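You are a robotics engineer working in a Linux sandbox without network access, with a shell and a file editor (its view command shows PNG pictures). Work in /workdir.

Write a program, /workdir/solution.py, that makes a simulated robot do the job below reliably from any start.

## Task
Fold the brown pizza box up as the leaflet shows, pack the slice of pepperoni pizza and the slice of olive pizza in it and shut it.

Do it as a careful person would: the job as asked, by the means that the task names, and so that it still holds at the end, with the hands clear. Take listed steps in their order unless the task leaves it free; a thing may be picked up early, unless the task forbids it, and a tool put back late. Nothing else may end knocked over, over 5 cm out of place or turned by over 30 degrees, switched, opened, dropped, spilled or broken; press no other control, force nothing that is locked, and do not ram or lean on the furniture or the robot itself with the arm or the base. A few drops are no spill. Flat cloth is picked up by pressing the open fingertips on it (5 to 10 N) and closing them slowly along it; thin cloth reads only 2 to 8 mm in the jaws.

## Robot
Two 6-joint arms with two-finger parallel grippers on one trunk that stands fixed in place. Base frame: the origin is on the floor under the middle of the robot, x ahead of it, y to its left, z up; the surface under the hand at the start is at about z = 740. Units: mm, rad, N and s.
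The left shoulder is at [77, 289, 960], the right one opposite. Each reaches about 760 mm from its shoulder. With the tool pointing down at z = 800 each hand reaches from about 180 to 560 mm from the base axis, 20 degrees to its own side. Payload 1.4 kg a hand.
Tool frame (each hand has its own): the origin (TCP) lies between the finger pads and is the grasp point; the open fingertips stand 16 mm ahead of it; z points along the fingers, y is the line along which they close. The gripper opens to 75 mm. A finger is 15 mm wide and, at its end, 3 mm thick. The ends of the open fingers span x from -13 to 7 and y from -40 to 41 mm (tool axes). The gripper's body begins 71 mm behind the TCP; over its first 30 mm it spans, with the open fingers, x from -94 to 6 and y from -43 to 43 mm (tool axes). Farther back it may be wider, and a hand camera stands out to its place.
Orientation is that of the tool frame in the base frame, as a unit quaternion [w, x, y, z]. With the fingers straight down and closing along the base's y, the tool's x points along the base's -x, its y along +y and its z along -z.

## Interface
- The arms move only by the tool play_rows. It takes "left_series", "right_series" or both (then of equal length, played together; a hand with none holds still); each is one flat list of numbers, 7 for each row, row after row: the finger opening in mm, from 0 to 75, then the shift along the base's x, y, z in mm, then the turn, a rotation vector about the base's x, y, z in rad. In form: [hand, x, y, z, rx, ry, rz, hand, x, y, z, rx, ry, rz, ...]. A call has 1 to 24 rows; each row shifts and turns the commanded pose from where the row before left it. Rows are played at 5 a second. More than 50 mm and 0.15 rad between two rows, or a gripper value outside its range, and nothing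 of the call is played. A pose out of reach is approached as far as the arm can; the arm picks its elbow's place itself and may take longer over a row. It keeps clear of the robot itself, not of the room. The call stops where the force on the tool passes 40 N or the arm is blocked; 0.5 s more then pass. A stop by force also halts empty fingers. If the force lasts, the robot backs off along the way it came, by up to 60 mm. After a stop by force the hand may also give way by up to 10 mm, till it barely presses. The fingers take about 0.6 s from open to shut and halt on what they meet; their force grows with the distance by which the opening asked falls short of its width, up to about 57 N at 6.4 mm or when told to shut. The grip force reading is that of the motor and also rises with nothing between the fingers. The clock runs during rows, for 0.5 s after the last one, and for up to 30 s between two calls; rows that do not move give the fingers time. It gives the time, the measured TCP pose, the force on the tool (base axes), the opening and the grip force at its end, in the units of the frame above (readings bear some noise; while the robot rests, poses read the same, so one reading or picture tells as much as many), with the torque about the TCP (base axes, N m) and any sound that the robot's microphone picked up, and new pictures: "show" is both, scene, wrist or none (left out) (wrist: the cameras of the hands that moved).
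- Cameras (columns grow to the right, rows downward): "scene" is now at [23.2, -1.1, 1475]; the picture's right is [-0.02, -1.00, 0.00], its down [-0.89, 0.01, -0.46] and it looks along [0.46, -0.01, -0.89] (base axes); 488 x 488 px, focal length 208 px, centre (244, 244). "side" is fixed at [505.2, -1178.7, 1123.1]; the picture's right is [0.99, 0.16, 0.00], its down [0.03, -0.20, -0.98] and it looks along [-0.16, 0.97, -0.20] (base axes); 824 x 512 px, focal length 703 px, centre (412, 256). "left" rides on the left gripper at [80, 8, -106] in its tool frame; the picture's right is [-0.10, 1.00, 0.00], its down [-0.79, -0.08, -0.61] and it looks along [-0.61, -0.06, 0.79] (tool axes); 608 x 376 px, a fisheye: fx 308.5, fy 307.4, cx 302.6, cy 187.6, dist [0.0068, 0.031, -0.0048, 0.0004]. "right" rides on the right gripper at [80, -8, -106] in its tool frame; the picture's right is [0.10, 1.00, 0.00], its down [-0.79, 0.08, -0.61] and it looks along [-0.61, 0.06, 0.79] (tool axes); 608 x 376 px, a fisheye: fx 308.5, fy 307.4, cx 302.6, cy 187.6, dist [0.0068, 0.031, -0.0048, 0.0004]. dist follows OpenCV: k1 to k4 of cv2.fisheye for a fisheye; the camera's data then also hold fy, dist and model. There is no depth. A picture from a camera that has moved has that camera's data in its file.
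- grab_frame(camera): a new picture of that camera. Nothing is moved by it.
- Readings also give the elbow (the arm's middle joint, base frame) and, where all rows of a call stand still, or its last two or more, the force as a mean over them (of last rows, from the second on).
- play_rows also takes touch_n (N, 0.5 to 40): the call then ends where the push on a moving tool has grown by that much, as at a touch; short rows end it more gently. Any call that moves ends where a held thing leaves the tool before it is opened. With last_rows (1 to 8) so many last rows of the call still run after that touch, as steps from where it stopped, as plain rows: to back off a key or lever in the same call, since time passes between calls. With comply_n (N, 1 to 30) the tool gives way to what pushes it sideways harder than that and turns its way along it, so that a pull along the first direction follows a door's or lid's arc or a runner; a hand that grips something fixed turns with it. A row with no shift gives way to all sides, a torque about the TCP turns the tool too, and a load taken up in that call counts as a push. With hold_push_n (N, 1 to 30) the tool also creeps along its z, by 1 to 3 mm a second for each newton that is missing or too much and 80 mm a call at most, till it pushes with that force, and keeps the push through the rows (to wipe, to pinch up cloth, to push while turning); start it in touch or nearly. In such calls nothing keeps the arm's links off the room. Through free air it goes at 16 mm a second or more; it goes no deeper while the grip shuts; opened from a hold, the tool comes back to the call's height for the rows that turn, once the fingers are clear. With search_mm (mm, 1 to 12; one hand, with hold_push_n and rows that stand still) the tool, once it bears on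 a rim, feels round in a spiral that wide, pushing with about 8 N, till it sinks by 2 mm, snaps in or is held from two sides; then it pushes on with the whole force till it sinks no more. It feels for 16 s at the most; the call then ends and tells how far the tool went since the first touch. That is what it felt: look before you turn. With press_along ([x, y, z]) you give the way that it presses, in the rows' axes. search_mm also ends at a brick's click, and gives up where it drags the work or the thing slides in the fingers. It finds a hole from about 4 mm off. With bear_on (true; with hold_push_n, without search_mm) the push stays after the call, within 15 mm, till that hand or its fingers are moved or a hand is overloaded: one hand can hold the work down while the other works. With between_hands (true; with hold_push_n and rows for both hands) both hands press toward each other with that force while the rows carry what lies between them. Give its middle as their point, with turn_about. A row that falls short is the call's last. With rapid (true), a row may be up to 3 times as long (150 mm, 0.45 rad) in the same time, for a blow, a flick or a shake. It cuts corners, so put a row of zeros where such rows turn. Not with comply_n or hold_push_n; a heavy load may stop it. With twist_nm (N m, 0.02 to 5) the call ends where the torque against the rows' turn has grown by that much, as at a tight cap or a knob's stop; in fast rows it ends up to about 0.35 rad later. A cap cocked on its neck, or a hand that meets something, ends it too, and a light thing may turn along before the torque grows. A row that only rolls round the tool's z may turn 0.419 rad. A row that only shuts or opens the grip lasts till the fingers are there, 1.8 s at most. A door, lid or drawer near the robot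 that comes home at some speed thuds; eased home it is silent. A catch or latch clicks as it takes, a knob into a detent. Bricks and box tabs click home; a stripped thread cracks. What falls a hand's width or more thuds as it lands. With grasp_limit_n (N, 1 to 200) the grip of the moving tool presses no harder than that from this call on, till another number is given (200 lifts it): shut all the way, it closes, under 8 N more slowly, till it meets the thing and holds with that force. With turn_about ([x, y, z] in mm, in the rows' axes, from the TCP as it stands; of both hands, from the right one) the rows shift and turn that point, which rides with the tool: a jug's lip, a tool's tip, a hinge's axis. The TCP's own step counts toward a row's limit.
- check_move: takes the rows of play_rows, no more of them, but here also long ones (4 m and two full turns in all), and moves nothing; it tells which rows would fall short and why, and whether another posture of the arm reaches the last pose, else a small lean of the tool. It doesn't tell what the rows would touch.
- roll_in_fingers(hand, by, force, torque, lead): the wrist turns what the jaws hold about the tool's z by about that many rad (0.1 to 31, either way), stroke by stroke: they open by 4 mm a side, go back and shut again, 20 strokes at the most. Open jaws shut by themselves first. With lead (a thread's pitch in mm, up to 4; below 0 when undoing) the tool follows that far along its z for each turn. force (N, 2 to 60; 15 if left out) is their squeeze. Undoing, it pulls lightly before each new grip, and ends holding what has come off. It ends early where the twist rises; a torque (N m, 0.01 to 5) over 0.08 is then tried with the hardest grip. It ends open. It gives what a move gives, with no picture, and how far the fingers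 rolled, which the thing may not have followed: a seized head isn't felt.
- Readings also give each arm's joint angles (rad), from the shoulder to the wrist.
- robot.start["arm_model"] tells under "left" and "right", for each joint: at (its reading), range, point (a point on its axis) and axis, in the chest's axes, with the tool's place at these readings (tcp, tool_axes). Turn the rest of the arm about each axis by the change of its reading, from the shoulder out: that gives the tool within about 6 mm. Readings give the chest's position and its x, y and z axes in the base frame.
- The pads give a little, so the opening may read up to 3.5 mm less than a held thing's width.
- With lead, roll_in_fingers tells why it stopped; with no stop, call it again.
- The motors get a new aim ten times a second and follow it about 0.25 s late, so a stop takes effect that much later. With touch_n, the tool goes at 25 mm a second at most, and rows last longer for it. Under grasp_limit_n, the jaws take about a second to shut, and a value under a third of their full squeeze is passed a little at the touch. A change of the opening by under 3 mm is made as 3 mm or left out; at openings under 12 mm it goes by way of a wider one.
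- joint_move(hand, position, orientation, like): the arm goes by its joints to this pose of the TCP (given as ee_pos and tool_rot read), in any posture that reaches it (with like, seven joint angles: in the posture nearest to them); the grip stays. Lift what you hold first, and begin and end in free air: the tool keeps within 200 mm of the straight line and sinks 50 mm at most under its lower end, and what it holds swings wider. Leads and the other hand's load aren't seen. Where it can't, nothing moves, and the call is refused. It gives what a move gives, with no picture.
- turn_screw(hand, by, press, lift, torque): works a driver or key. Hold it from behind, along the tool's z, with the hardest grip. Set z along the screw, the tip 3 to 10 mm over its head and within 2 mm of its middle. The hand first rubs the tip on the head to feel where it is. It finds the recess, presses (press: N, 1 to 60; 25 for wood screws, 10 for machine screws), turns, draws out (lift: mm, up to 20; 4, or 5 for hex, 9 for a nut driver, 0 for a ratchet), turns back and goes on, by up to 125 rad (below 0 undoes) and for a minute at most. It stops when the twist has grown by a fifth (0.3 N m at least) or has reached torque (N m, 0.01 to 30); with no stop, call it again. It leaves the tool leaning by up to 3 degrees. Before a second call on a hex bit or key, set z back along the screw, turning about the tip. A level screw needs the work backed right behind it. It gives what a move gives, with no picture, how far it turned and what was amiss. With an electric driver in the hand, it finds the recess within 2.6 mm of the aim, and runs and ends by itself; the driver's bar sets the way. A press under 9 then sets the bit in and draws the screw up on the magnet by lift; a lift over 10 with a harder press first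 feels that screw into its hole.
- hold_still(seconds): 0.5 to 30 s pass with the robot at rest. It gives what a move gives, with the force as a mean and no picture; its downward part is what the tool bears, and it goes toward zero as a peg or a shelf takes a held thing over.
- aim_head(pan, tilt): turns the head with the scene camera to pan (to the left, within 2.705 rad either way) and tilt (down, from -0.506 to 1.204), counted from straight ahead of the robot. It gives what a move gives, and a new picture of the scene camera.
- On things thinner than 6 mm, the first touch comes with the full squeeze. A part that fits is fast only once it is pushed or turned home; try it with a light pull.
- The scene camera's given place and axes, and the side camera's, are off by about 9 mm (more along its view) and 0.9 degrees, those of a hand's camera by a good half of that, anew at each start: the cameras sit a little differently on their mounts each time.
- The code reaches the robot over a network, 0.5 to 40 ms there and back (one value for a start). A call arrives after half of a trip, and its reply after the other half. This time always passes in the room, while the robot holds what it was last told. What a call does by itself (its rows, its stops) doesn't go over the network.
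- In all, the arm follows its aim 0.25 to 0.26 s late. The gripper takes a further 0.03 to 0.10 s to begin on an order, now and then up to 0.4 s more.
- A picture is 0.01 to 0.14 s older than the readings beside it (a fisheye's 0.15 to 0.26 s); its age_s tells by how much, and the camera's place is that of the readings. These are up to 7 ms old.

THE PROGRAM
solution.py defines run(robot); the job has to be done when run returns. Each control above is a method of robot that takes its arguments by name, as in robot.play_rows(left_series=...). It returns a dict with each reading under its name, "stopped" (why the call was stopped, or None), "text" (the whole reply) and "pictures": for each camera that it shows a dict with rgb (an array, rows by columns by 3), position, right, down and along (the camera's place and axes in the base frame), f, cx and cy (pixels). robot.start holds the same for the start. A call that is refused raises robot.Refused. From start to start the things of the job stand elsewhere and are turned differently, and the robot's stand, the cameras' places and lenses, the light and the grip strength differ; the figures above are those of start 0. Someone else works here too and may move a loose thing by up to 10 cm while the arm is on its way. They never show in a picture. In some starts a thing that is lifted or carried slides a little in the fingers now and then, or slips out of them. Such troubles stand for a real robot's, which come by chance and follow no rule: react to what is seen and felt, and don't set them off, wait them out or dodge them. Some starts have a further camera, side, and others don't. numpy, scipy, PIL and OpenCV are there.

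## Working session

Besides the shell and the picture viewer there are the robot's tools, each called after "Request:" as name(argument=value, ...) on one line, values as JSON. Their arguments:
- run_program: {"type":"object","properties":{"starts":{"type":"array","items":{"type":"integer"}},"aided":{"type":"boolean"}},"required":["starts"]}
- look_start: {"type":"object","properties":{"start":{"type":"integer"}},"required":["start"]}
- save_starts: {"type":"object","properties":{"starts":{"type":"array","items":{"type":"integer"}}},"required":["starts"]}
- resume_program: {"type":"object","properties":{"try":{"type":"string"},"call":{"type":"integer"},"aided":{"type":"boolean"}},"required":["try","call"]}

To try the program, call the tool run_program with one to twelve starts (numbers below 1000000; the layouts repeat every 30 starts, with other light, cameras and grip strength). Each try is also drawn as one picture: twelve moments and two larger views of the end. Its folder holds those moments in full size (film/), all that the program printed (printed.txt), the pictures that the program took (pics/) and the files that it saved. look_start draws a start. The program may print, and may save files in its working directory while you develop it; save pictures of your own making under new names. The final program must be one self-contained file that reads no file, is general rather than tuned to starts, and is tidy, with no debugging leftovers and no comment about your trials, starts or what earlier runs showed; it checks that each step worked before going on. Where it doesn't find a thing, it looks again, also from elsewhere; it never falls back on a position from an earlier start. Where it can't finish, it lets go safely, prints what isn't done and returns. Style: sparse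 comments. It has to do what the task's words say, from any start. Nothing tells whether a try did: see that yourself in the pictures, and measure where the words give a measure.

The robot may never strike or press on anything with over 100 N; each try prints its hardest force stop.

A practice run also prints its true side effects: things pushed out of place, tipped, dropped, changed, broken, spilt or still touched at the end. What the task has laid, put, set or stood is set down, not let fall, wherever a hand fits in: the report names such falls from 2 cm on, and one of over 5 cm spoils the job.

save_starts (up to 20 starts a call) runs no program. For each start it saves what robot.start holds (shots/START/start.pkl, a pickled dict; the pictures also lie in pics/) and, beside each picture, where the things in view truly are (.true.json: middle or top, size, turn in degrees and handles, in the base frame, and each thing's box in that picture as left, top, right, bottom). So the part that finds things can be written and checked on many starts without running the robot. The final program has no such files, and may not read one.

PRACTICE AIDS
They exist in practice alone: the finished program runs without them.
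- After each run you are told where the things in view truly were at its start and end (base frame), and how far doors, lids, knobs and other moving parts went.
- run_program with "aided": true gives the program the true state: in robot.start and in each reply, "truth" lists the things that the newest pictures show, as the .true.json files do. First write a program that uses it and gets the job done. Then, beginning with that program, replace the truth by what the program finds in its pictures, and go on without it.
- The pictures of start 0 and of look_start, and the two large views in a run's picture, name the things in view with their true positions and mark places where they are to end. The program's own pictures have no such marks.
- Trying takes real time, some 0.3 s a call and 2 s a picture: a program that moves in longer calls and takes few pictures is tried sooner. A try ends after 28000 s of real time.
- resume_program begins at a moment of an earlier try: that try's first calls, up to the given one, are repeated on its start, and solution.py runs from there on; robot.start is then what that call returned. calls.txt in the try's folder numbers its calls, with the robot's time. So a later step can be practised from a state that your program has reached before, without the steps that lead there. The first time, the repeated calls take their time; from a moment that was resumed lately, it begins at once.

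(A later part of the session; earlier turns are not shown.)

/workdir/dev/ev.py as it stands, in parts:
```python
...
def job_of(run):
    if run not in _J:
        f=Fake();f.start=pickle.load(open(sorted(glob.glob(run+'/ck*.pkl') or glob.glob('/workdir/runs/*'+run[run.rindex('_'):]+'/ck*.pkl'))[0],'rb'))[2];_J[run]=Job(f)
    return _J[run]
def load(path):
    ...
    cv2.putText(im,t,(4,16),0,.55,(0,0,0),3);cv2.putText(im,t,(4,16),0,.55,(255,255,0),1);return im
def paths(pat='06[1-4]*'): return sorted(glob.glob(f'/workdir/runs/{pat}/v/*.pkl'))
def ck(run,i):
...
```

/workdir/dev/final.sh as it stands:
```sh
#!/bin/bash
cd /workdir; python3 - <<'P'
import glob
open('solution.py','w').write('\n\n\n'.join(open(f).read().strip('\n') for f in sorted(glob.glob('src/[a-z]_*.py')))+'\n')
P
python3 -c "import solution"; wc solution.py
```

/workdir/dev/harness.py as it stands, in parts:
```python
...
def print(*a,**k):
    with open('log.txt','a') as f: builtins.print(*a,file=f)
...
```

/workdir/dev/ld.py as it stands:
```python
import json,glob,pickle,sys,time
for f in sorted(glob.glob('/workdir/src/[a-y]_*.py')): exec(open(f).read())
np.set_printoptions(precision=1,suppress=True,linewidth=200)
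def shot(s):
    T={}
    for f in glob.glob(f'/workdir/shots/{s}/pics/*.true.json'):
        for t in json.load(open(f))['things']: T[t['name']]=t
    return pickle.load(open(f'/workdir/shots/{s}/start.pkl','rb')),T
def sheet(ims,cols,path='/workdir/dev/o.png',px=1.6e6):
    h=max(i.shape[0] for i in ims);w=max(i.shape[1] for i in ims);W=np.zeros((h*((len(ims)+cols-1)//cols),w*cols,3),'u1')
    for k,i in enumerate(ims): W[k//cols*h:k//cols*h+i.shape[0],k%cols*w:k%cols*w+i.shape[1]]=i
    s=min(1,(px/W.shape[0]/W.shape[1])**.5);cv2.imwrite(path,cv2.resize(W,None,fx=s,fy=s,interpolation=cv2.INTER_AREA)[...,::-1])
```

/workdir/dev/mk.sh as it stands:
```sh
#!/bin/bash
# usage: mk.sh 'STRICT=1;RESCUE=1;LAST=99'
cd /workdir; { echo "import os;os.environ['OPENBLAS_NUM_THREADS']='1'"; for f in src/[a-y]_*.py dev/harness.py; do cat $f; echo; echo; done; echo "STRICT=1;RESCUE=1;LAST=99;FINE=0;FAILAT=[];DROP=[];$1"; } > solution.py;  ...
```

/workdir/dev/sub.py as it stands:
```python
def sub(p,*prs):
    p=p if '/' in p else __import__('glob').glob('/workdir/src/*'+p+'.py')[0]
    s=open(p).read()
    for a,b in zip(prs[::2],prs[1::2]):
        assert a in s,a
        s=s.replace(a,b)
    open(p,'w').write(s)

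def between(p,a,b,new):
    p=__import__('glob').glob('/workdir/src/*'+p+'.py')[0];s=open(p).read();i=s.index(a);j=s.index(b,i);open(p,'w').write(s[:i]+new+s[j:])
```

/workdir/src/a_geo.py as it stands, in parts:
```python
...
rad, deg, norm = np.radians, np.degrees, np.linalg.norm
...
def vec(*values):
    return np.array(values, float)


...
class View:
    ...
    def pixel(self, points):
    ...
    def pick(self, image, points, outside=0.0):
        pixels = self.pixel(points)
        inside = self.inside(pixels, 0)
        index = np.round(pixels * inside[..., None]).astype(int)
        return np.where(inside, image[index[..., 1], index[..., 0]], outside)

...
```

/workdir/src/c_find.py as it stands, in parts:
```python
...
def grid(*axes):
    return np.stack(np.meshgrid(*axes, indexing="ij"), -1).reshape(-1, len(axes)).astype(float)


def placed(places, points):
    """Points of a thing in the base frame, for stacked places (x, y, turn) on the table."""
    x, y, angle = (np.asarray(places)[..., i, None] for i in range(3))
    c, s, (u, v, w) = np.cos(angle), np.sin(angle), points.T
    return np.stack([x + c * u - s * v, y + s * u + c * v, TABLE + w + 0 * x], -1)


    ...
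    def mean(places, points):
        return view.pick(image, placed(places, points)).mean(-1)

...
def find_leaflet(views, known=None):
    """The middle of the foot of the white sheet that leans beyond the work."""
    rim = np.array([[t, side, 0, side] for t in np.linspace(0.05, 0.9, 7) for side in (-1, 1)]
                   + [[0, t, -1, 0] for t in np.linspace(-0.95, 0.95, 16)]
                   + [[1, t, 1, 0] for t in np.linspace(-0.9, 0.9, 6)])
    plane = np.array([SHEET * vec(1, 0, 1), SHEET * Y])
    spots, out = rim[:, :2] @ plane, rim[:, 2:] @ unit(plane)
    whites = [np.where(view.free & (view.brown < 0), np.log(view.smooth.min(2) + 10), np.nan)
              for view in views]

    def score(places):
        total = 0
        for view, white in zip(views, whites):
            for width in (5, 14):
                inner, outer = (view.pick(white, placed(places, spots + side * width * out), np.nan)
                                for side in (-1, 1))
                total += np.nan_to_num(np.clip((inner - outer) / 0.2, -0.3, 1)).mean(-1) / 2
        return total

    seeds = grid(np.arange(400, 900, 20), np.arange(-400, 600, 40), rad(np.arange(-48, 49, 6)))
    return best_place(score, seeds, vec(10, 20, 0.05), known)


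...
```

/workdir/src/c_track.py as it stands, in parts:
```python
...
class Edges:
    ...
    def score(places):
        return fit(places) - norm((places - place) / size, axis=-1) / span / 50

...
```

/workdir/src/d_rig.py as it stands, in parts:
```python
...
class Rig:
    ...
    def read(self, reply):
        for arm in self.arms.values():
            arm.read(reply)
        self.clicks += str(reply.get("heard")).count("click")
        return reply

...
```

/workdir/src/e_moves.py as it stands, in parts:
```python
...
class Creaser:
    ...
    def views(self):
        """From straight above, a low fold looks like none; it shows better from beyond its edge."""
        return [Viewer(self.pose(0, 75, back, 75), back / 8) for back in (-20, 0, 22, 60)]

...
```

```bash
cd /workdir && export OMP_NUM_THREADS=1 && grep MOVED runs/11[79]_*/log.txt | cut -c1-150; cat > /tmp/t2.py <<'EOF'
exec(open('/workdir/dev/ev.py').read())
ims=[]
for i in ('119:249:120','119:249:232','119:249:316'):
    job,v,rec=load(i);print([(k,t['centre'],t['yaw']) for k,t in rec['T'].items() if 'leaf' in k])
    real=best_place
    def bp(score,seeds,spread,known=None):
        print([round(float(score(k)),2) for k in K]);return real(score,seeds,spread,known)
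    K=vec(525.4,193.7,-0.2),vec(824.5,-252.4,0),vec(551.7,189.5,0)
    best_place=bp;print(find_leaflet([v]));best_place=real
    im=cv2.resize(v.rgb,None,fx=1.5,fy=1.5)
    for k,c in zip(K,((0,255,0),(255,0,0),(0,0,255))):
        P=placed(k,np.array([[0,-210,0],[0,210,0],[135,210,265],[135,-210,265.]]));cv2.polylines(im,[np.int32(v.pixel(P)*1.5)],True,c,1)
    ims.append(im[:520,60:680])
sheet(ims,3,'/tmp/m.png')
EOF
python3 /tmp/t2.py
```

```text
runs/117_start212/log.txt:! 121 MOVED leaflet [700.2 308.6   0.1] [697.4 296.8   0.1]
runs/117_start235/log.txt:! 226 MOVED board [ 373.6 -223.5    0.5] [ 387.  -257.7    0.3]
runs/117_start237/log.txt:! 244 MOVED leaflet [675.4 175.5   0.3] [666.3 166.6   0.2]
runs/119_start249/log.txt:! 120 MOVED leaflet [525.4 193.7  -0.2] [ 824.5 -252.4    0. ]
runs/119_start249/log.txt:! 232 MOVED leaflet [ 824.5 -252.4    0. ] [551.7 189.5  -0. ]
runs/119_start249/log.txt:! 316 MOVED leaflet [551.7 189.5  -0. ] [ 823.3 -237.     0. ]
runs/119_start251/log.txt:! 568 MOVED leaflet [597.9 223.9  -0.2] [593.3 222.5  -0.2]
runs/119_start251/log.txt:! 716 MOVED board [ 449.  -182.8    0.9] [ 454.4 -177.1    0.9]
runs/119_start251/log.txt:! 839 MOVED leaflet [593.3 222.5  -0.2] [594.8 227.1  -0.2]
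[('pizza box leaflet', [630.0, 182.0, 873.0], -99.0)]
[0.05, 0.55, 0.06]
(array([ 824.6, -252.4,    0. ]), np.float32(0.5480323))
[('pizza box leaflet', [660.0, 191.0, 873.0], -93.0)]
[0.17, 0.05, 0.43]
(array([551.7, 189.5,  -0. ]), np.float32(0.66764075))
[]
[0.18, 0.46, 0.25]
(array([ 823.3, -237. ,    0. ]), np.float32(0.5618049))
```

View /tmp/m.png

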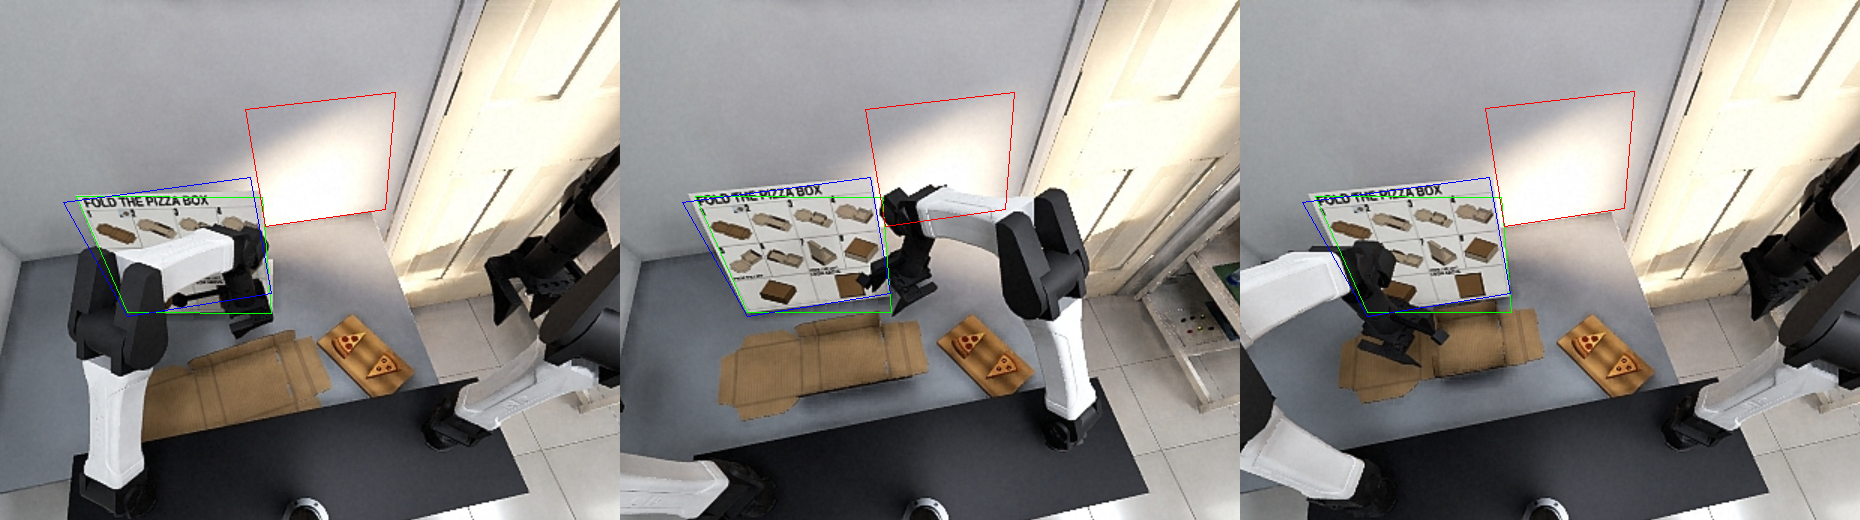

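```bash
cd /workdir && export OMP_NUM_THREADS=1 && cat > /tmp/p.py <<'EOF'
exec(open('/workdir/dev/sub.py').read())
sub('find','''    """The middle of the foot of the white sheet that leans beyond the work."""''','''    """The middle of the foot of the white, printed sheet that leans beyond the work."""''')
sub('find','''              for view in views]

    def score(places):
        total = 0
''','''              for view in views]
    face = grid(np.linspace(0.2, 0.8, 4), np.linspace(-0.7, 0.7, 6)) @ plane
    blank = cv2.morphologyEx(views[0].green, cv2.MORPH_GRADIENT, np.ones((13, 13))) < 0.25

    def score(places):
        total = -views[0].pick(blank * views[0].free, placed(places, face)).mean(-1) / 2
''')
EOF
python3 /tmp/p.py; cat > /tmp/t3.py <<'EOF'
exec(open('/workdir/dev/ev.py').read())
for run in sorted(glob.glob('/workdir/runs/'+sys.argv[1])):
    o=[];known=None
    P=[p for p in sorted(glob.glob(run+'/v/*_scene.jpg'))]
    for p in P[:1]+P[2::3]:
        job,v,rec=load(p.replace('_scene.jpg','.pkl'));t=rec['T'].get('pizza box leaflet')
        if t: T=vec(*t['centre'][:2])
        f,m=find_leaflet([v]);c=placed(f,vec(67,0,0)[None])[0,:2]
        o.append(f'{norm(c-T):.0f}/{m:.2f}')
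    print(run[-12:],*o,flush=True)
EOF
(python3 /tmp/t3.py '117*' > /tmp/a.txt &) ; python3 /tmp/t3.py '119*'; sleep 5; cat /tmp/a.txt
```

```text
Traceback (most recent call last):
  File "/tmp/t3.py", line 9, in <module>
    o.append(f'{norm(c-T):.0f}/{m:.2f}')
                       ^
NameError: name 'T' is not defined. Did you mean: 't'?
Traceback (most recent call last):
  File "/tmp/t3.py", line 9, in <module>
    o.append(f'{norm(c-T):.0f}/{m:.2f}')
                       ^
NameError: name 'T' is not defined. Did you mean: 't'?
```

```bash
cd /workdir && export OMP_NUM_THREADS=1 && cat > /tmp/t3.py <<'EOF'
exec(open('/workdir/dev/ev.py').read())
for run in sorted(glob.glob('/workdir/runs/'+sys.argv[1])):
    o=[];known=None
    P=[p for p in sorted(glob.glob(run+'/v/*_scene.jpg'))]
    T=next(vec(*t['centre'][:2]) for t in (pickle.load(open(p,'rb'))['T'].get('pizza box leaflet') for p in sorted(glob.glob(run+'/v/*.pkl'))) if t)
    for p in P[:1]+P[2::3]:
        job,v,rec=load(p.replace('_scene.jpg','.pkl'));t=rec['T'].get('pizza box leaflet')
        if t: T=vec(*t['centre'][:2])
        f,m=find_leaflet([v]);c=placed(f,vec(67,0,0)[None])[0,:2]
        o.append(f'{norm(c-T):.0f}/{m:.2f}')
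    print(run[-12:],*o,flush=True)
EOF
(python3 /tmp/t3.py '117*' > /tmp/a.txt 2>&1 &) ; python3 /tmp/t3.py '119*'; sleep 5; cat /tmp/a.txt
```

```text
119_start240 10/0.76 36/0.77 19/0.42 29/0.45 16/0.31 31/0.72 33/0.77 34/0.76
119_start241 42/0.89 33/0.87 33/0.73 34/0.87 33/0.88 32/0.88 33/0.88
119_start242 31/0.86 20/0.86 19/0.86 19/0.85 16/0.74 22/0.86 23/0.85 21/0.85 23/0.85
119_start243 26/0.66 31/0.67 33/0.64 35/0.84 35/0.85 35/0.85 35/0.84
119_start244 10/0.84 30/0.79 31/0.56 26/0.57 23/0.45 32/0.80 32/0.79 34/0.50
119_start245 36/0.72 21/0.73 21/0.75 21/0.75 22/0.74 23/0.74 23/0.75
119_start246 42/0.85 43/0.82 44/0.82 44/0.79 44/0.65 45/0.82 45/0.84 45/0.82
119_start247 40/0.83 25/0.81 26/0.60 23/0.62 25/0.73 25/0.81 25/0.81 24/0.59
119_start248 26/0.76 22/0.78 20/0.59 24/0.76 24/0.72 24/0.78 24/0.77 24/0.77 24/0.77
119_start249 29/0.78 41/0.78 112/0.37 8/0.54 42/0.14 24/0.53 32/0.51 16/0.22
119_start250 44/0.85 34/0.86 34/0.60 35/0.78 34/0.77 33/0.84 36/0.82
119_start251 31/0.57 28/0.56 28/0.50 30/0.40 29/0.43 29/0.58 29/0.54 28/0.48 27/0.54 27/0.54
117_start212 34/0.85 23/0.86 22/0.65 21/0.86 23/0.87 23/0.87 21/0.88
117_start215 36/0.87 23/0.87 22/0.88 23/0.88 23/0.87 24/0.86 24/0.87 24/0.87
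117_start219 13/0.79 38/0.75 31/0.64 39/0.73 25/0.46 39/0.74 38/0.73 39/0.74 39/0.74 39/0.73 38/0.73
117_start223 30/0.68 40/0.65 39/0.49 39/0.65 39/0.62 39/0.66 39/0.65
117_start226 27/0.78 38/0.78 40/0.54 40/0.78 40/0.78 40/0.78 40/0.78
117_start228 22/0.87 40/0.90 38/0.55 40/0.71 39/0.72 40/0.90 40/0.90
117_start234 19/0.81 29/0.83 28/0.66 29/0.69 29/0.65 30/0.82 29/0.83
117_start235 42/0.73 36/0.73 36/0.73 38/0.73 39/0.73 39/0.71 39/0.75 38/0.73
117_start236 12/0.72 25/0.80 26/0.83 26/0.83 11/0.58 25/0.81 27/0.80
117_start237 34/0.79 29/0.81 29/0.83 30/0.66 30/0.66 30/0.81 33/0.80
117_start238 29/0.70 40/0.69 41/0.69 42/0.69 40/0.69 42/0.69 40/0.70 39/0.70 42/0.69
117_start239 35/0.73 44/0.73 45/0.73 44/0.74 44/0.69 46/0.73 46/0.74
```

```bash
cd /workdir && export OMP_NUM_THREADS=1 && dev/final.sh && python3 dev/lint.py && python3 dev/dry.py 0 8 2>&1 | tail -4 | cut -c1-200; dev/mk.sh 'STRICT=0;RESCUE=0;LAST=1'
```

```text
  2863  15569 131170 solution.py
attrs never read []
{100: 0, 105: 0, 110: 0, 115: 0, 120: 0}
0 ok 507 4379 [1, 3, 4, 6, 14, 'r0/0/0', 'via0,-1/291,0', 14, 'r180/8/-4', 'via0,150/348,0'] 31
8 ok 572 4776 [1, 1, 2, 3, 4, 5, 6, 7, 10, 14, 'r0/8/-4', 'via0,-8/251,0', 14, 'r180/16/-4', 'via0,137/330,0', 15] 36
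```

Request:
run_program(starts=[251], aided=true)

```text
start 251: the program ran to its end; ended at 99 s after 50 calls; force stops 0; side effects: none; picture: runs/120_start251/film.png
truly, at the start (base frame, mm): brown pizza box middle [357.0, 203.0, 741.0], turned -28.0 degrees; slice of pepperoni pizza middle [405.0, -140.0, 761.0], turned 128.0 degrees; brown pizza box inside top [358.0, 204.0, 743.0], turned -28.0 degrees; slice of olive pizza middle [486.0, -210.0, 761.0], turned -50.0 degrees; brown pizza box front wall middle [302.0, 101.0, 741.0], turned to -0.0 degrees (shut 90.0, open 0.0); brown pizza box left front ear middle [204.0, 152.0, 741.0], turned to -0.0 degrees (shut 90.0, open 0.0); brown pizza box left side middle [260.0, 256.0, 741.0], turned to 0.0 degrees (shut 90.0, open 0.0); brown pizza box wall top middle [289.0, 77.0, 741.0], turned to -0.0 degrees (shut 90.0, open 0.0); brown pizza box inner wall middle [276.0, 53.0, 741.0], turned to 0.0 degrees (shut 90.0, open 0.0); brown pizza box right front ear middle [398.0, 47.0, 741.0], turned to -0.0 degrees (shut 90.0, open 0.0); brown pizza box right side middle [454.0, 150.0, 741.0], turned to 0.0 degrees (shut 90.0, open 0.0); brown pizza box back wall middle [412.0, 305.0, 741.0], turned to -0.0 degrees (shut 90.0, open 0.0); brown pizza box left back ear middle [315.0, 357.0, 741.0], turned to 0.0 degrees (shut 90.0, open 0.0); brown pizza box right back ear middle [509.0, 252.0, 741.0], turned to 0.0 degrees (shut 90.0, open 0.0); brown pizza box lid middle [465.0, 402.0, 741.0], turned to 0.0 degrees (shut 90.0, open 0.0); brown pizza box left lid wing middle [378.0, 453.0, 741.0], turned to 0.0 degrees (shut 90.0, open 0.0)
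truly, at the end (base frame, mm): brown pizza box middle [357.0, 203.0, 741.0], turned -28.0 degrees; slice of pepperoni pizza middle [405.0, -140.0, 761.0], turned 128.0 degrees; brown pizza box inside top [358.0, 204.0, 743.0], turned -28.0 degrees; slice of olive pizza middle [486.0, -210.0, 761.0], turned -50.0 degrees; brown pizza box left lid wing middle [378.0, 453.0, 741.0], turned to 0.0 degrees (shut 90.0, open 0.0); brown pizza box left back ear middle [315.0, 357.0, 741.0], turned to 0.0 degrees (shut 90.0, open 0.0); brown pizza box left side middle [260.0, 256.0, 741.0], turned to 0.0 degrees (shut 90.0, open 0.0); brown pizza box lid middle [465.0, 402.0, 741.0], turned to 0.0 degrees (shut 90.0, open 0.0); brown pizza box back wall middle [412.0, 305.0, 741.0], turned to -0.0 degrees (shut 90.0, open 0.0); brown pizza box lid flap middle [515.0, 495.0, 741.0], turned to 0.0 degrees (shut 90.0, open 0.0); brown pizza box left front ear middle [204.0, 152.0, 741.0], turned to -0.0 degrees (shut 90.0, open 0.0); brown pizza box right lid wing middle [555.0, 357.0, 741.0], turned to 0.0 degrees (shut 90.0, open 0.0); brown pizza box right back ear middle [509.0, 252.0, 741.0], turned to 0.0 degrees (shut 90.0, open 0.0)
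truly, parts that move: brown pizza box front wall turns from 90 (shut) to 0 (open) degrees: -0 at the start, -0 to -0 on the way, -0 at the end; brown pizza box left front ear turns from 90 (shut) to 0 (open) degrees: -0 at the start, -0 to -0 on the way, -0 at the end; brown pizza box left side turns from 90 (shut) to 0 (open) degrees: 0 at the start, 0 to 0 on the way, 0 at the end; brown pizza box wall top turns from 90 (shut) to 0 (open) degrees: -0 at the start, -0 to -0 on the way, -0 at the end; brown pizza box inner wall turns from 90 (shut) to 0 (open) degrees: 0 at the start, 0 to 0 on the way, 0 at the end; brown pizza box right front ear turns from 90 (shut) to 0 (open) degrees: -0 at the start, -0 to -0 on the way, -0 at the end; brown pizza box right side turns from 90 (shut) to 0 (open) degrees: 0 at the start, 0 to 0 on the way, 0 at the end; brown pizza box back wall turns from 90 (shut) to 0 (open) degrees: -0 at the start, -0 to -0 on the way, -0 at the end
```

```bash
cd /workdir && grep -v "^    " runs/120_start251/log.txt | cut -c1-160; dev/mk.sh 'STRICT=0;RESCUE=0'; cat dev/sum.sh
```

```text
STEP 0 call 0 0s cpu0 find the things
  survey True
  offset [7.2 4.3 1.9]
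  box [364.4 207.1 -26.6] board [ 465.  -168.2   50.7] leaflet [733.3 227.2 843.2] edge 170.0 [-1.  0.  0.]
END done 49 0
FINAL back=-0 lid=0 flap=0 be+=0 w+=0 s-=0 fe-=-0 be-=0 w-=0
#!/bin/bash
for r in /workdir/runs/$1*; do echo "== $(basename $r) $(grep '^STEP' $r/log.txt | awk '{printf "%s:%s ", $2, $4}')"; grep '^!\|^END\|^FINAL' $r/log.txt | sed 's/<run_path>.//; s/(the readings are.*\[/[/; s/(the readings are.*//; s/; the commanded pose.*//; s/the force on the tool passed its limit/F/; s/stopped in row/row/; s/.achieve:[0-9]*., //' | grep -v "^! [0-9]* row.*held thing\|heard click" | cut -c1-${2:-130} | awk -v n=${3:-12} '{a[NR]=$0} END{for(i=1;i<=NR;i++) if(i<=n-2||i>NR-2) print a[i]}'; done
```

Request:
run_program(starts=[252,253,254,255,256,257,258,259,260,261,262,263], aided=true)

```text
start 252: the program ran to its end; ended at 1734 s after 761 calls; force stops 0; side effects: none; picture: runs/121_start252/film.png
truly, at the start (base frame, mm): brown pizza box middle [303.0, 166.0, 741.0], turned -33.0 degrees; slice of pepperoni pizza middle [300.0, -140.0, 761.0], turned -172.0 degrees; brown pizza box inside top [304.0, 167.0, 743.0], turned -33.0 degrees; slice of olive pizza middle [402.0, -106.0, 761.0], turned 10.0 degrees; brown pizza box back wall middle [365.0, 263.0, 741.0], turned to -0.0 degrees (shut 90.0, open 0.0); brown pizza box right back ear middle [458.0, 203.0, 741.0], turned to 0.0 degrees (shut 90.0, open 0.0); brown pizza box left back ear middle [272.0, 322.0, 741.0], turned to 0.0 degrees (shut 90.0, open 0.0); brown pizza box lid middle [425.0, 356.0, 741.0], turned to 0.0 degrees (shut 90.0, open 0.0); brown pizza box right side middle [396.0, 106.0, 741.0], turned to 0.0 degrees (shut 90.0, open 0.0); brown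 pizza box left side middle [209.0, 226.0, 741.0], turned to 0.0 degrees (shut 90.0, open 0.0); brown pizza box right lid wing middle [511.0, 305.0, 741.0], turned to 0.0 degrees (shut 90.0, open 0.0); brown pizza box left lid wing middle [342.0, 413.0, 741.0], turned to 0.0 degrees (shut 90.0, open 0.0); brown pizza box front wall middle [240.0, 68.0, 741.0], turned to -0.0 degrees (shut 90.0, open 0.0); brown pizza box wall top middle [226.0, 45.0, 741.0], turned to -0.0 degrees (shut 90.0, open 0.0); brown pizza box right front ear middle [333.0, 7.0, 741.0], turned to -0.0 degrees (shut 90.0, open 0.0); brown pizza box left front ear middle [146.0, 126.0, 741.0], turned to -0.0 degrees (shut 90.0, open 0.0)
truly, at the end (base frame, mm): brown pizza box middle [343.0, 163.0, 741.0], turned -2.0 degrees; slice of pepperoni pizza middle [357.0, 130.0, 752.0], turned -91.0 degrees; brown pizza box inside top [343.0, 164.0, 743.0], turned -2.0 degrees; slice of olive pizza middle [336.0, 191.0, 752.0], turned 89.0 degrees; brown pizza box left back ear middle [286.0, 253.0, 766.0], turned to 89.5 degrees (shut 90.0, open 0.0); brown pizza box back wall middle [346.0, 255.0, 766.0], turned to 87.5 degrees (shut 90.0, open 0.0); brown pizza box right back ear middle [405.0, 249.0, 766.0], turned to 89.5 degrees (shut 90.0, open 0.0); brown pizza box left lid wing middle [262.0, 170.0, 767.0], turned to 94.1 degrees (shut 90.0, open 0.0); brown pizza box lid middle [343.0, 170.0, 786.0], turned to 94.6 degrees (shut 90.0, open 0.0); brown pizza box left side middle [256.0, 165.0, 766.0], turned to 89.6 degrees (shut 90.0, open 0.0); brown pizza box right lid wing middle [425.0, 165.0, 767.0], turned to 90.3 degrees (shut 90.0, open 0.0); brown pizza box right side middle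 [429.0, 160.0, 766.0], turned to 89.8 degrees (shut 90.0, open 0.0); wooden serving board middle [351.0, -123.0, 746.0], turned -72.0 degrees
truly, parts that move: brown pizza box back wall turns from 90 (shut) to 0 (open) degrees: -0 at the start, -0.4 to 90.5 on the way, 87.5 at the end; brown pizza box right back ear turns from 90 (shut) to 0 (open) degrees: 0 at the start, -2.5 to 172 on the way, 89.5 at the end; brown pizza box left back ear turns from 90 (shut) to 0 (open) degrees: 0 at the start, 0 to 172 on the way, 89.5 at the end; brown pizza box lid turns from 90 (shut) to 0 (open) degrees: 0 at the start, -5.6 to 94.6 on the way, 94.6 at the end; brown pizza box right side turns from 90 (shut) to 0 (open) degrees: 0 at the start, 0 to 135.7 on the way, 89.8 at the end; brown pizza box left side turns from 90 (shut) to 0 (open) degrees: 0 at the start, 0 to 131.6 on the way, 89.6 at the end; brown pizza box right lid wing turns from 90 (shut) to 0 (open) degrees: 0 at the start, 0 to 172 on the way, 90.3 at the end; brown pizza box left lid wing turns from 90 (shut) to 0 (open) degrees: 0 at the start, 0 to 172 on the way, 94.1 at the end

start 253: the program ran to its end; ended at 1753 s after 842 calls; force stops 0; side effects: none; picture: runs/121_start253/film.png
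truly, at the start (base frame, mm): brown pizza box middle [407.0, 174.0, 741.0], turned 21.0 degrees; slice of pepperoni pizza middle [371.0, -225.0, 761.0], turned -85.0 degrees; brown pizza box inside top [406.0, 176.0, 743.0], turned 21.0 degrees; slice of olive pizza middle [342.0, -122.0, 761.0], turned 97.0 degrees; wooden serving board middle [357.0, -174.0, 746.0], turned 15.0 degrees; brown pizza box left side middle [304.0, 134.0, 741.0], turned to 0.0 degrees (shut 90.0, open 0.0); brown pizza box left front ear middle [347.0, 25.0, 741.0], turned to -0.0 degrees (shut 90.0, open 0.0); brown pizza box left back ear middle [262.0, 241.0, 741.0], turned to 0.0 degrees (shut 90.0, open 0.0); brown pizza box inner wall middle [469.0, 16.0, 741.0], turned to 0.0 degrees (shut 90.0, open 0.0); brown pizza box back wall middle [364.0, 282.0, 741.0], turned to -0.0 degrees (shut 90.0, open 0.0); brown pizza box front wall middle [449.0, 67.0, 741.0], turned to -0.0 degrees (shut 90.0, open 0.0); brown pizza box wall top middle [459.0, 41.0, 741.0], turned to -0.0 degrees (shut 90.0, open 0.0); brown pizza box right side middle [510.0, 215.0, 741.0], turned to 0.0 degrees (shut 90.0, open 0.0); brown pizza box left lid wing middle [229.0, 351.0, 741.0], turned to 0.0 degrees (shut 90.0, open 0.0); brown pizza box right back ear middle [467.0, 322.0, 741.0], turned to 0.0 degrees (shut 90.0, open 0.0); brown pizza box lid middle [324.0, 385.0, 741.0], turned to 0.0 degrees (shut 90.0, open 0.0)
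truly, at the end (base frame, mm): brown pizza box middle [375.0, 150.0, 741.0], turned -2.0 degrees; slice of pepperoni pizza middle [379.0, 117.0, 752.0], turned -91.0 degrees; brown pizza box inside top [375.0, 152.0, 743.0], turned -2.0 degrees; slice of olive pizza middle [368.0, 178.0, 752.0], turned 89.0 degrees; brown pizza box left back ear middle [319.0, 241.0, 766.0], turned to 89.4 degrees (shut 90.0, open 0.0); brown pizza box back wall middle [378.0, 243.0, 766.0], turned to 87.5 degrees (shut 90.0, open 0.0); brown pizza box right back ear middle [437.0, 236.0, 765.0], turned to 89.5 degrees (shut 90.0, open 0.0); brown pizza box left lid wing middle [294.0, 158.0, 767.0], turned to 92.7 degrees (shut 90.0, open 0.0); brown pizza box left side middle [288.0, 153.0, 766.0], turned to 89.6 degrees (shut 90.0, open 0.0); brown pizza box lid middle [375.0, 157.0, 786.0], turned to 94.7 degrees (shut 90.0, open 0.0); wooden serving board middle [357.0, -174.0, 746.0], turned 15.0 degrees; brown pizza box right lid wing middle [457.0, 152.0, 767.0], turned to 90.0 degrees (shut 90.0, open 0.0)
truly, parts that move: brown pizza box left side turns from 90 (shut) to 0 (open) degrees: 0 at the start, 0 to 135.9 on the way, 89.6 at the end; brown pizza box left front ear turns from 90 (shut) to 0 (open) degrees: -0 at the start, -2.6 to 165.8 on the way, 89.6 at the end; brown pizza box left back ear turns from 90 (shut) to 0 (open) degrees: 0 at the start, -2.5 to 172 on the way, 89.4 at the end; brown pizza box inner wall turns from 90 (shut) to 0 (open) degrees: 0 at the start, 0 to 109.5 on the way, 89.4 at the end; brown pizza box back wall turns from 90 (shut) to 0 (open) degrees: -0 at the start, -0.7 to 90.5 on the way, 87.5 at the end; brown pizza box front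 wall turns from 90 (shut) to 0 (open) degrees: -0 at the start, -0 to 90.6 on the way, 89.4 at the end; brown pizza box wall top turns from 90 (shut) to 0 (open) degrees: -0 at the start, -0.1 to 98.4 on the way, 89.7 at the end; brown pizza box right side turns from 90 (shut) to 0 (open) degrees: 0 at the start, 0 to 138.1 on the way, 90.9 at the end

start 254: the program ran to its end; ended at 1610 s after 748 calls; force stops 0; side effects: none; picture: runs/121_start254/film.png
truly, at the start (base frame, mm): brown pizza box middle [345.0, 243.0, 741.0], turned -6.0 degrees; slice of pepperoni pizza middle [351.0, -73.0, 761.0], turned 98.0 degrees; brown pizza box inside top [345.0, 245.0, 743.0], turned -6.0 degrees; slice of olive pizza middle [384.0, -175.0, 761.0], turned -80.0 degrees; brown pizza box right side middle [455.0, 232.0, 741.0], turned to 0.0 degrees (shut 90.0, open 0.0); brown pizza box front wall middle [334.0, 128.0, 741.0], turned to -0.0 degrees (shut 90.0, open 0.0); brown pizza box left side middle [235.0, 254.0, 741.0], turned to 0.0 degrees (shut 90.0, open 0.0); brown pizza box back wall middle [357.0, 358.0, 741.0], turned to -0.0 degrees (shut 90.0, open 0.0); wooden serving board middle [367.0, -124.0, 746.0], turned -162.0 degrees; brown pizza box inner wall middle [328.0, 74.0, 741.0], turned to 0.0 degrees (shut 90.0, open 0.0); brown pizza box wall top middle [331.0, 101.0, 741.0], turned to -0.0 degrees (shut 90.0, open 0.0); brown pizza box right back ear middle [467.0, 346.0, 741.0], turned to 0.0 degrees (shut 90.0, open 0.0); brown pizza box right front ear middle [443.0, 115.0, 741.0], turned to -0.0 degrees (shut 90.0, open 0.0); brown pizza box left back ear middle [247.0, 369.0, 741.0], turned to 0.0 degrees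 (shut 90.0, open 0.0); brown pizza box left front ear middle [223.0, 137.0, 741.0], turned to -0.0 degrees (shut 90.0, open 0.0); brown pizza box lid middle [368.0, 468.0, 741.0], turned to 0.0 degrees (shut 90.0, open 0.0)
truly, at the end (base frame, mm): brown pizza box middle [346.0, 167.0, 741.0], turned 6.0 degrees; slice of pepperoni pizza middle [333.0, 197.0, 752.0], turned 95.0 degrees; brown pizza box inside top [346.0, 169.0, 743.0], turned 6.0 degrees; slice of olive pizza middle [346.0, 136.0, 752.0], turned -84.0 degrees; brown pizza box left back ear middle [278.0, 249.0, 766.0], turned to 89.5 degrees (shut 90.0, open 0.0); brown pizza box back wall middle [337.0, 259.0, 766.0], turned to 87.5 degrees (shut 90.0, open 0.0); brown pizza box right back ear middle [396.0, 261.0, 766.0], turned to 89.4 degrees (shut 90.0, open 0.0); brown pizza box lid middle [345.0, 174.0, 786.0], turned to 94.7 degrees (shut 90.0, open 0.0); brown pizza box left lid wing middle [265.0, 164.0, 767.0], turned to 92.9 degrees (shut 90.0, open 0.0); brown pizza box left side middle [260.0, 158.0, 766.0], turned to 89.6 degrees (shut 90.0, open 0.0); brown pizza box right lid wing middle [427.0, 179.0, 767.0], turned to 89.9 degrees (shut 90.0, open 0.0); brown pizza box right side middle [432.0, 175.0, 766.0], turned to 89.9 degrees (shut 90.0, open 0.0)
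truly, parts that move: brown pizza box right side turns from 90 (shut) to 0 (open) degrees: 0 at the start, 0 to 137.5 on the way, 89.9 at the end; brown pizza box front wall turns from 90 (shut) to 0 (open) degrees: -0 at the start, -0.5 to 91 on the way, 89.4 at the end; brown pizza box left side turns from 90 (shut) to 0 (open) degrees: 0 at the start, 0 to 135.4 on the way, 89.6 at the end; brown pizza box back wall turns from 90 (shut) to 0 (open) degrees: -0 at the start, -1 to 90.5 on the way, 87.5 at the end; brown pizza box inner wall turns from 90 (shut) to 0 (open) degrees: 0 at the start, 0 to 102.5 on the way, 89.6 at the end; brown pizza box wall top turns from 90 (shut) to 0 (open) degrees: -0 at the start, -0.4 to 98.5 on the way, 89.5 at the end; brown pizza box right back ear turns from 90 (shut) to 0 (open) degrees: 0 at the start, -5 to 172 on the way, 89.4 at the end; brown pizza box right front ear turns from 90 (shut) to 0 (open) degrees: -0 at the start, -5.1 to 171.8 on the way, 89.6 at the end

start 255: the program ran to its end; ended at 1649 s after 721 calls; force stops 0; side effects: none; picture: runs/121_start255/film.png
truly, at the start (base frame, mm): brown pizza box middle [370.0, 255.0, 741.0], turned 7.0 degrees; slice of pepperoni pizza middle [356.0, -63.0, 761.0], turned -170.0 degrees; brown pizza box inside top [370.0, 257.0, 743.0], turned 7.0 degrees; slice of olive pizza middle [456.0, -25.0, 761.0], turned 12.0 degrees; brown pizza box left side middle [261.0, 241.0, 741.0], turned to 0.0 degrees (shut 90.0, open 0.0); brown pizza box left back ear middle [246.0, 356.0, 741.0], turned to 0.0 degrees (shut 90.0, open 0.0); brown pizza box back wall middle [356.0, 370.0, 741.0], turned to -0.0 degrees (shut 90.0,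 open 0.0); brown pizza box left front ear middle [275.0, 125.0, 741.0], turned to -0.0 degrees (shut 90.0, open 0.0); brown pizza box front wall middle [385.0, 140.0, 741.0], turned to -0.0 degrees (shut 90.0, open 0.0); brown pizza box wall top middle [388.0, 113.0, 741.0], turned to -0.0 degrees (shut 90.0, open 0.0); brown pizza box right side middle [480.0, 269.0, 741.0], turned to 0.0 degrees (shut 90.0, open 0.0); brown pizza box inner wall middle [392.0, 86.0, 741.0], turned to 0.0 degrees (shut 90.0, open 0.0); brown pizza box right back ear middle [466.0, 383.0, 741.0], turned to 0.0 degrees (shut 90.0, open 0.0); brown pizza box left lid wing middle [242.0, 470.0, 741.0], turned to 0.0 degrees (shut 90.0, open 0.0); brown pizza box right front ear middle [495.0, 152.0, 741.0], turned to -0.0 degrees (shut 90.0, open 0.0); brown pizza box lid middle [342.0, 480.0, 741.0], turned to 0.0 degrees (shut 90.0, open 0.0)
truly, at the end (base frame, mm): brown pizza box middle [318.0, 132.0, 741.0], turned 3.0 degrees; slice of pepperoni pizza middle [352.0, 146.0, 752.0], turned 32.0 degrees; brown pizza box inside top [318.0, 134.0, 743.0], turned 3.0 degrees; slice of olive pizza middle [317.0, 96.0, 752.0], turned 64.0 degrees; brown pizza box left back ear middle [255.0, 217.0, 766.0], turned to 89.5 degrees (shut 90.0, open 0.0); brown pizza box back wall middle [314.0, 225.0, 766.0], turned to 87.5 degrees (shut 90.0, open 0.0); brown pizza box right back ear middle [374.0, 223.0, 766.0], turned to 89.5 degrees (shut 90.0, open 0.0); brown pizza box lid middle [318.0, 139.0, 786.0], turned to 94.5 degrees (shut 90.0, open 0.0); brown pizza box left lid wing middle [237.0, 133.0, 768.0], turned to 92.9 degrees (shut 90.0, open 0.0); brown pizza box left side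 middle [232.0, 128.0, 766.0], turned to 89.6 degrees (shut 90.0, open 0.0); brown pizza box right lid wing middle [400.0, 140.0, 768.0], turned to 90.1 degrees (shut 90.0, open 0.0); pizza box leaflet middle [645.0, 423.0, 873.0], turned -83.0 degrees; brown pizza box right side middle [405.0, 136.0, 766.0], turned to 89.6 degrees (shut 90.0, open 0.0)
truly, parts that move: brown pizza box left side turns from 90 (shut) to 0 (open) degrees: 0 at the start, 0 to 134.8 on the way, 89.6 at the end; brown pizza box left back ear turns from 90 (shut) to 0 (open) degrees: 0 at the start, -1.1 to 169.2 on the way, 89.5 at the end; brown pizza box back wall turns from 90 (shut) to 0 (open) degrees: -0 at the start, -0.5 to 90.5 on the way, 87.5 at the end; brown pizza box left front ear turns from 90 (shut) to 0 (open) degrees: -0 at the start, -1.2 to 172 on the way, 89.6 at the end; brown pizza box front wall turns from 90 (shut) to 0 (open) degrees: -0 at the start, -0 to 91.3 on the way, 89.4 at the end; brown pizza box wall top turns from 90 (shut) to 0 (open) degrees: -0 at the start, -0.3 to 96.9 on the way, 89.4 at the end; brown pizza box right side turns from 90 (shut) to 0 (open) degrees: 0 at the start, 0 to 139.8 on the way, 89.6 at the end; brown pizza box inner wall turns from 90 (shut) to 0 (open) degrees: 0 at the start, 0 to 109.5 on the way, 89.7 at the end

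start 256: the program ran to its end; ended at 1453 s after 642 calls; force stops 0; side effects: none; picture: runs/121_start256/film.png
truly, at the start (base frame, mm): brown pizza box middle [448.0, 253.0, 741.0], turned 43.0 degrees; slice of pepperoni pizza middle [639.0, -82.0, 761.0], turned 34.0 degrees; brown pizza box inside top [447.0, 254.0, 743.0], turned 43.0 degrees; slice of olive pizza middle [563.0, -157.0, 761.0], turned -144.0 degrees; brown pizza box left side middle [367.0, 178.0, 741.0], turned to 0.0 degrees (shut 90.0, open 0.0); brown pizza box left back ear middle [289.0, 262.0, 741.0], turned to 0.0 degrees (shut 90.0, open 0.0); brown pizza box left front ear middle [447.0, 92.0, 741.0], turned to -0.0 degrees (shut 90.0, open 0.0); brown pizza box back wall middle [369.0, 338.0, 741.0], turned to -0.0 degrees (shut 90.0, open 0.0); brown pizza box left lid wing middle [218.0, 353.0, 741.0], turned to 0.0 degrees (shut 90.0, open 0.0); brown pizza box front wall middle [527.0, 168.0, 741.0], turned to -0.0 degrees (shut 90.0, open 0.0); brown pizza box wall top middle [546.0, 148.0, 741.0], turned to -0.0 degrees (shut 90.0, open 0.0); brown pizza box inner wall middle [564.0, 128.0, 741.0], turned to 0.0 degrees (shut 90.0, open 0.0); brown pizza box lid middle [294.0, 419.0, 741.0], turned to -0.0 degrees (shut 90.0, open 0.0); brown pizza box right side middle [529.0, 328.0, 741.0], turned to -0.0 degrees (shut 90.0, open 0.0); brown pizza box right back ear middle [451.0, 413.0, 741.0], turned to 0.0 degrees (shut 90.0, open 0.0); brown pizza box right front ear middle [609.0, 242.0, 741.0], turned to -0.0 degrees (shut 90.0, open 0.0)
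truly, at the end (base frame, mm): brown pizza box middle [390.0, 163.0, 741.0], turned -6.0 degrees; slice of pepperoni pizza middle [384.0, 194.0, 752.0], turned 114.0 degrees; brown pizza box inside top [390.0, 165.0, 743.0], turned -6.0 degrees; slice of olive pizza middle [392.0, 125.0, 752.0], turned -65.0 degrees; brown pizza box left back ear middle [339.0, 257.0, 766.0], turned to 89.4 degrees (shut 90.0, open 0.0); brown pizza box back wall middle [399.0, 256.0, 766.0], turned to 87.5 degrees (shut 90.0, open 0.0); brown pizza box left lid wing middle [309.0, 176.0, 767.0], turned to 89.5 degrees (shut 90.0, open 0.0); brown pizza box left side middle [304.0, 172.0, 766.0], turned to 89.6 degrees (shut 90.0, open 0.0); brown pizza box right back ear middle [458.0, 246.0, 765.0], turned to 89.4 degrees (shut 90.0, open 0.0); brown pizza box lid middle [391.0, 170.0, 786.0], turned to 94.7 degrees (shut 90.0, open 0.0); brown pizza box right lid wing middle [471.0, 160.0, 767.0], turned to 94.6 degrees (shut 90.0, open 0.0)
truly, parts that move: brown pizza box left side turns from 90 (shut) to 0 (open) degrees: 0 at the start, 0 to 134.3 on the way, 89.6 at the end; brown pizza box left back ear turns from 90 (shut) to 0 (open) degrees: 0 at the start, -0.3 to 172 on the way, 89.4 at the end; brown pizza box left front ear turns from 90 (shut) to 0 (open) degrees: -0 at the start, -0.3 to 168 on the way, 89.6 at the end; brown pizza box back wall turns from 90 (shut) to 0 (open) degrees: -0 at the start, -1 to 90.5 on the way, 87.5 at the end; brown pizza box left lid wing turns from 90 (shut) to 0 (open) degrees: 0 at the start, 0 to 172 on the way, 89.5 at the end; brown pizza box front wall turns from 90 (shut) to 0 (open) degrees: -0 at the start, -0 to 90.8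 on the way, 89.4 at the end; brown pizza box wall top turns from 90 (shut) to 0 (open) degrees: -0 at the start, -0.2 to 98.1 on the way, 89.8 at the end; brown pizza box inner wall turns from 90 (shut) to 0 (open) degrees: 0 at the start, 0 to 109.4 on the way, 89.3 at the end

start 257: the program ran to its end; ended at 1827 s after 814 calls; force stops 0; side effects: none; picture: runs/121_start257/film.png
truly, at the start (base frame, mm): brown pizza box middle [309.0, 186.0, 741.0], turned -5.0 degrees; slice of pepperoni pizza middle [401.0, -115.0, 761.0], turned 65.0 degrees; brown pizza box inside top [309.0, 188.0, 743.0], turned -5.0 degrees; slice of olive pizza middle [374.0, -219.0, 761.0], turned -113.0 degrees; brown pizza box right side middle [419.0, 176.0, 741.0], turned to 0.0 degrees (shut 90.0, open 0.0); brown pizza box front wall middle [299.0, 71.0, 741.0], turned to -0.0 degrees (shut 90.0, open 0.0); brown pizza box back wall middle [319.0, 301.0, 741.0], turned to -0.0 degrees (shut 90.0, open 0.0); brown pizza box right front ear middle [409.0, 60.0, 741.0], turned to -0.0 degrees (shut 90.0, open 0.0); brown pizza box right back ear middle [429.0, 291.0, 741.0], turned to 0.0 degrees (shut 90.0, open 0.0); brown pizza box wall top middle [297.0, 43.0, 741.0], turned to -0.0 degrees (shut 90.0, open 0.0); brown pizza box left side middle [199.0, 196.0, 741.0], turned to 0.0 degrees (shut 90.0, open 0.0); brown pizza box inner wall middle [294.0, 17.0, 741.0], turned to 0.0 degrees (shut 90.0, open 0.0); brown pizza box left front ear middle [189.0, 79.0, 741.0], turned to -0.0 degrees (shut 90.0, open 0.0); brown pizza box left back ear middle [209.0, 310.0, 741.0], turned to 0.0 degrees (shut 90.0, open 0.0); brown pizza box lid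 middle [329.0, 411.0, 741.0], turned to 0.0 degrees (shut 90.0, open 0.0); brown pizza box right lid wing middle [429.0, 406.0, 741.0], turned to 0.0 degrees (shut 90.0, open 0.0)
truly, at the end (base frame, mm): brown pizza box middle [305.0, 145.0, 741.0], turned 4.0 degrees; slice of pepperoni pizza middle [308.0, 109.0, 752.0], turned 65.0 degrees; brown pizza box inside top [305.0, 146.0, 743.0], turned 4.0 degrees; slice of olive pizza middle [343.0, 160.0, 752.0], turned 35.0 degrees; brown pizza box left back ear middle [239.0, 228.0, 766.0], turned to 89.5 degrees (shut 90.0, open 0.0); brown pizza box back wall middle [299.0, 237.0, 766.0], turned to 87.5 degrees (shut 90.0, open 0.0); brown pizza box right back ear middle [358.0, 237.0, 766.0], turned to 89.4 degrees (shut 90.0, open 0.0); brown pizza box lid middle [305.0, 152.0, 786.0], turned to 94.7 degrees (shut 90.0, open 0.0); brown pizza box left lid wing middle [224.0, 143.0, 767.0], turned to 92.4 degrees (shut 90.0, open 0.0); brown pizza box left side middle [219.0, 138.0, 766.0], turned to 89.6 degrees (shut 90.0, open 0.0); brown pizza box right lid wing middle [387.0, 155.0, 767.0], turned to 89.9 degrees (shut 90.0, open 0.0); brown pizza box right side middle [392.0, 151.0, 766.0], turned to 89.7 degrees (shut 90.0, open 0.0); wooden serving board middle [388.0, -167.0, 746.0], turned 165.0 degrees
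truly, parts that move: brown pizza box right side turns from 90 (shut) to 0 (open) degrees: 0 at the start, 0 to 138.5 on the way, 89.7 at the end; brown pizza box front wall turns from 90 (shut) to 0 (open) degrees: -0 at the start, -0 to 90.9 on the way, 89.4 at the end; brown pizza box back wall turns from 90 (shut) to 0 (open) degrees: -0 at the start, -0.6 to 90.5 on the way, 87.5 at the end; brown pizza box right front ear turns from 90 (shut) to 0 (open) degrees: -0 at the start, -5 to 172 on the way, 89.6 at the end; brown pizza box right back ear turns from 90 (shut) to 0 (open) degrees: 0 at the start, -5 to 172 on the way, 89.4 at the end; brown pizza box wall top turns from 90 (shut) to 0 (open) degrees: -0 at the start, -0.3 to 97.9 on the way, 89.9 at the end; brown pizza box left side turns from 90 (shut) to 0 (open) degrees: 0 at the start, 0 to 135.6 on the way, 89.6 at the end; brown pizza box inner wall turns from 90 (shut) to 0 (open) degrees: 0 at the start, 0 to 109.8 on the way, 89.2 at the end

start 258: the program ran to its end; ended at 1649 s after 747 calls; force stops 0; side effects: none; picture: runs/121_start258/film.png
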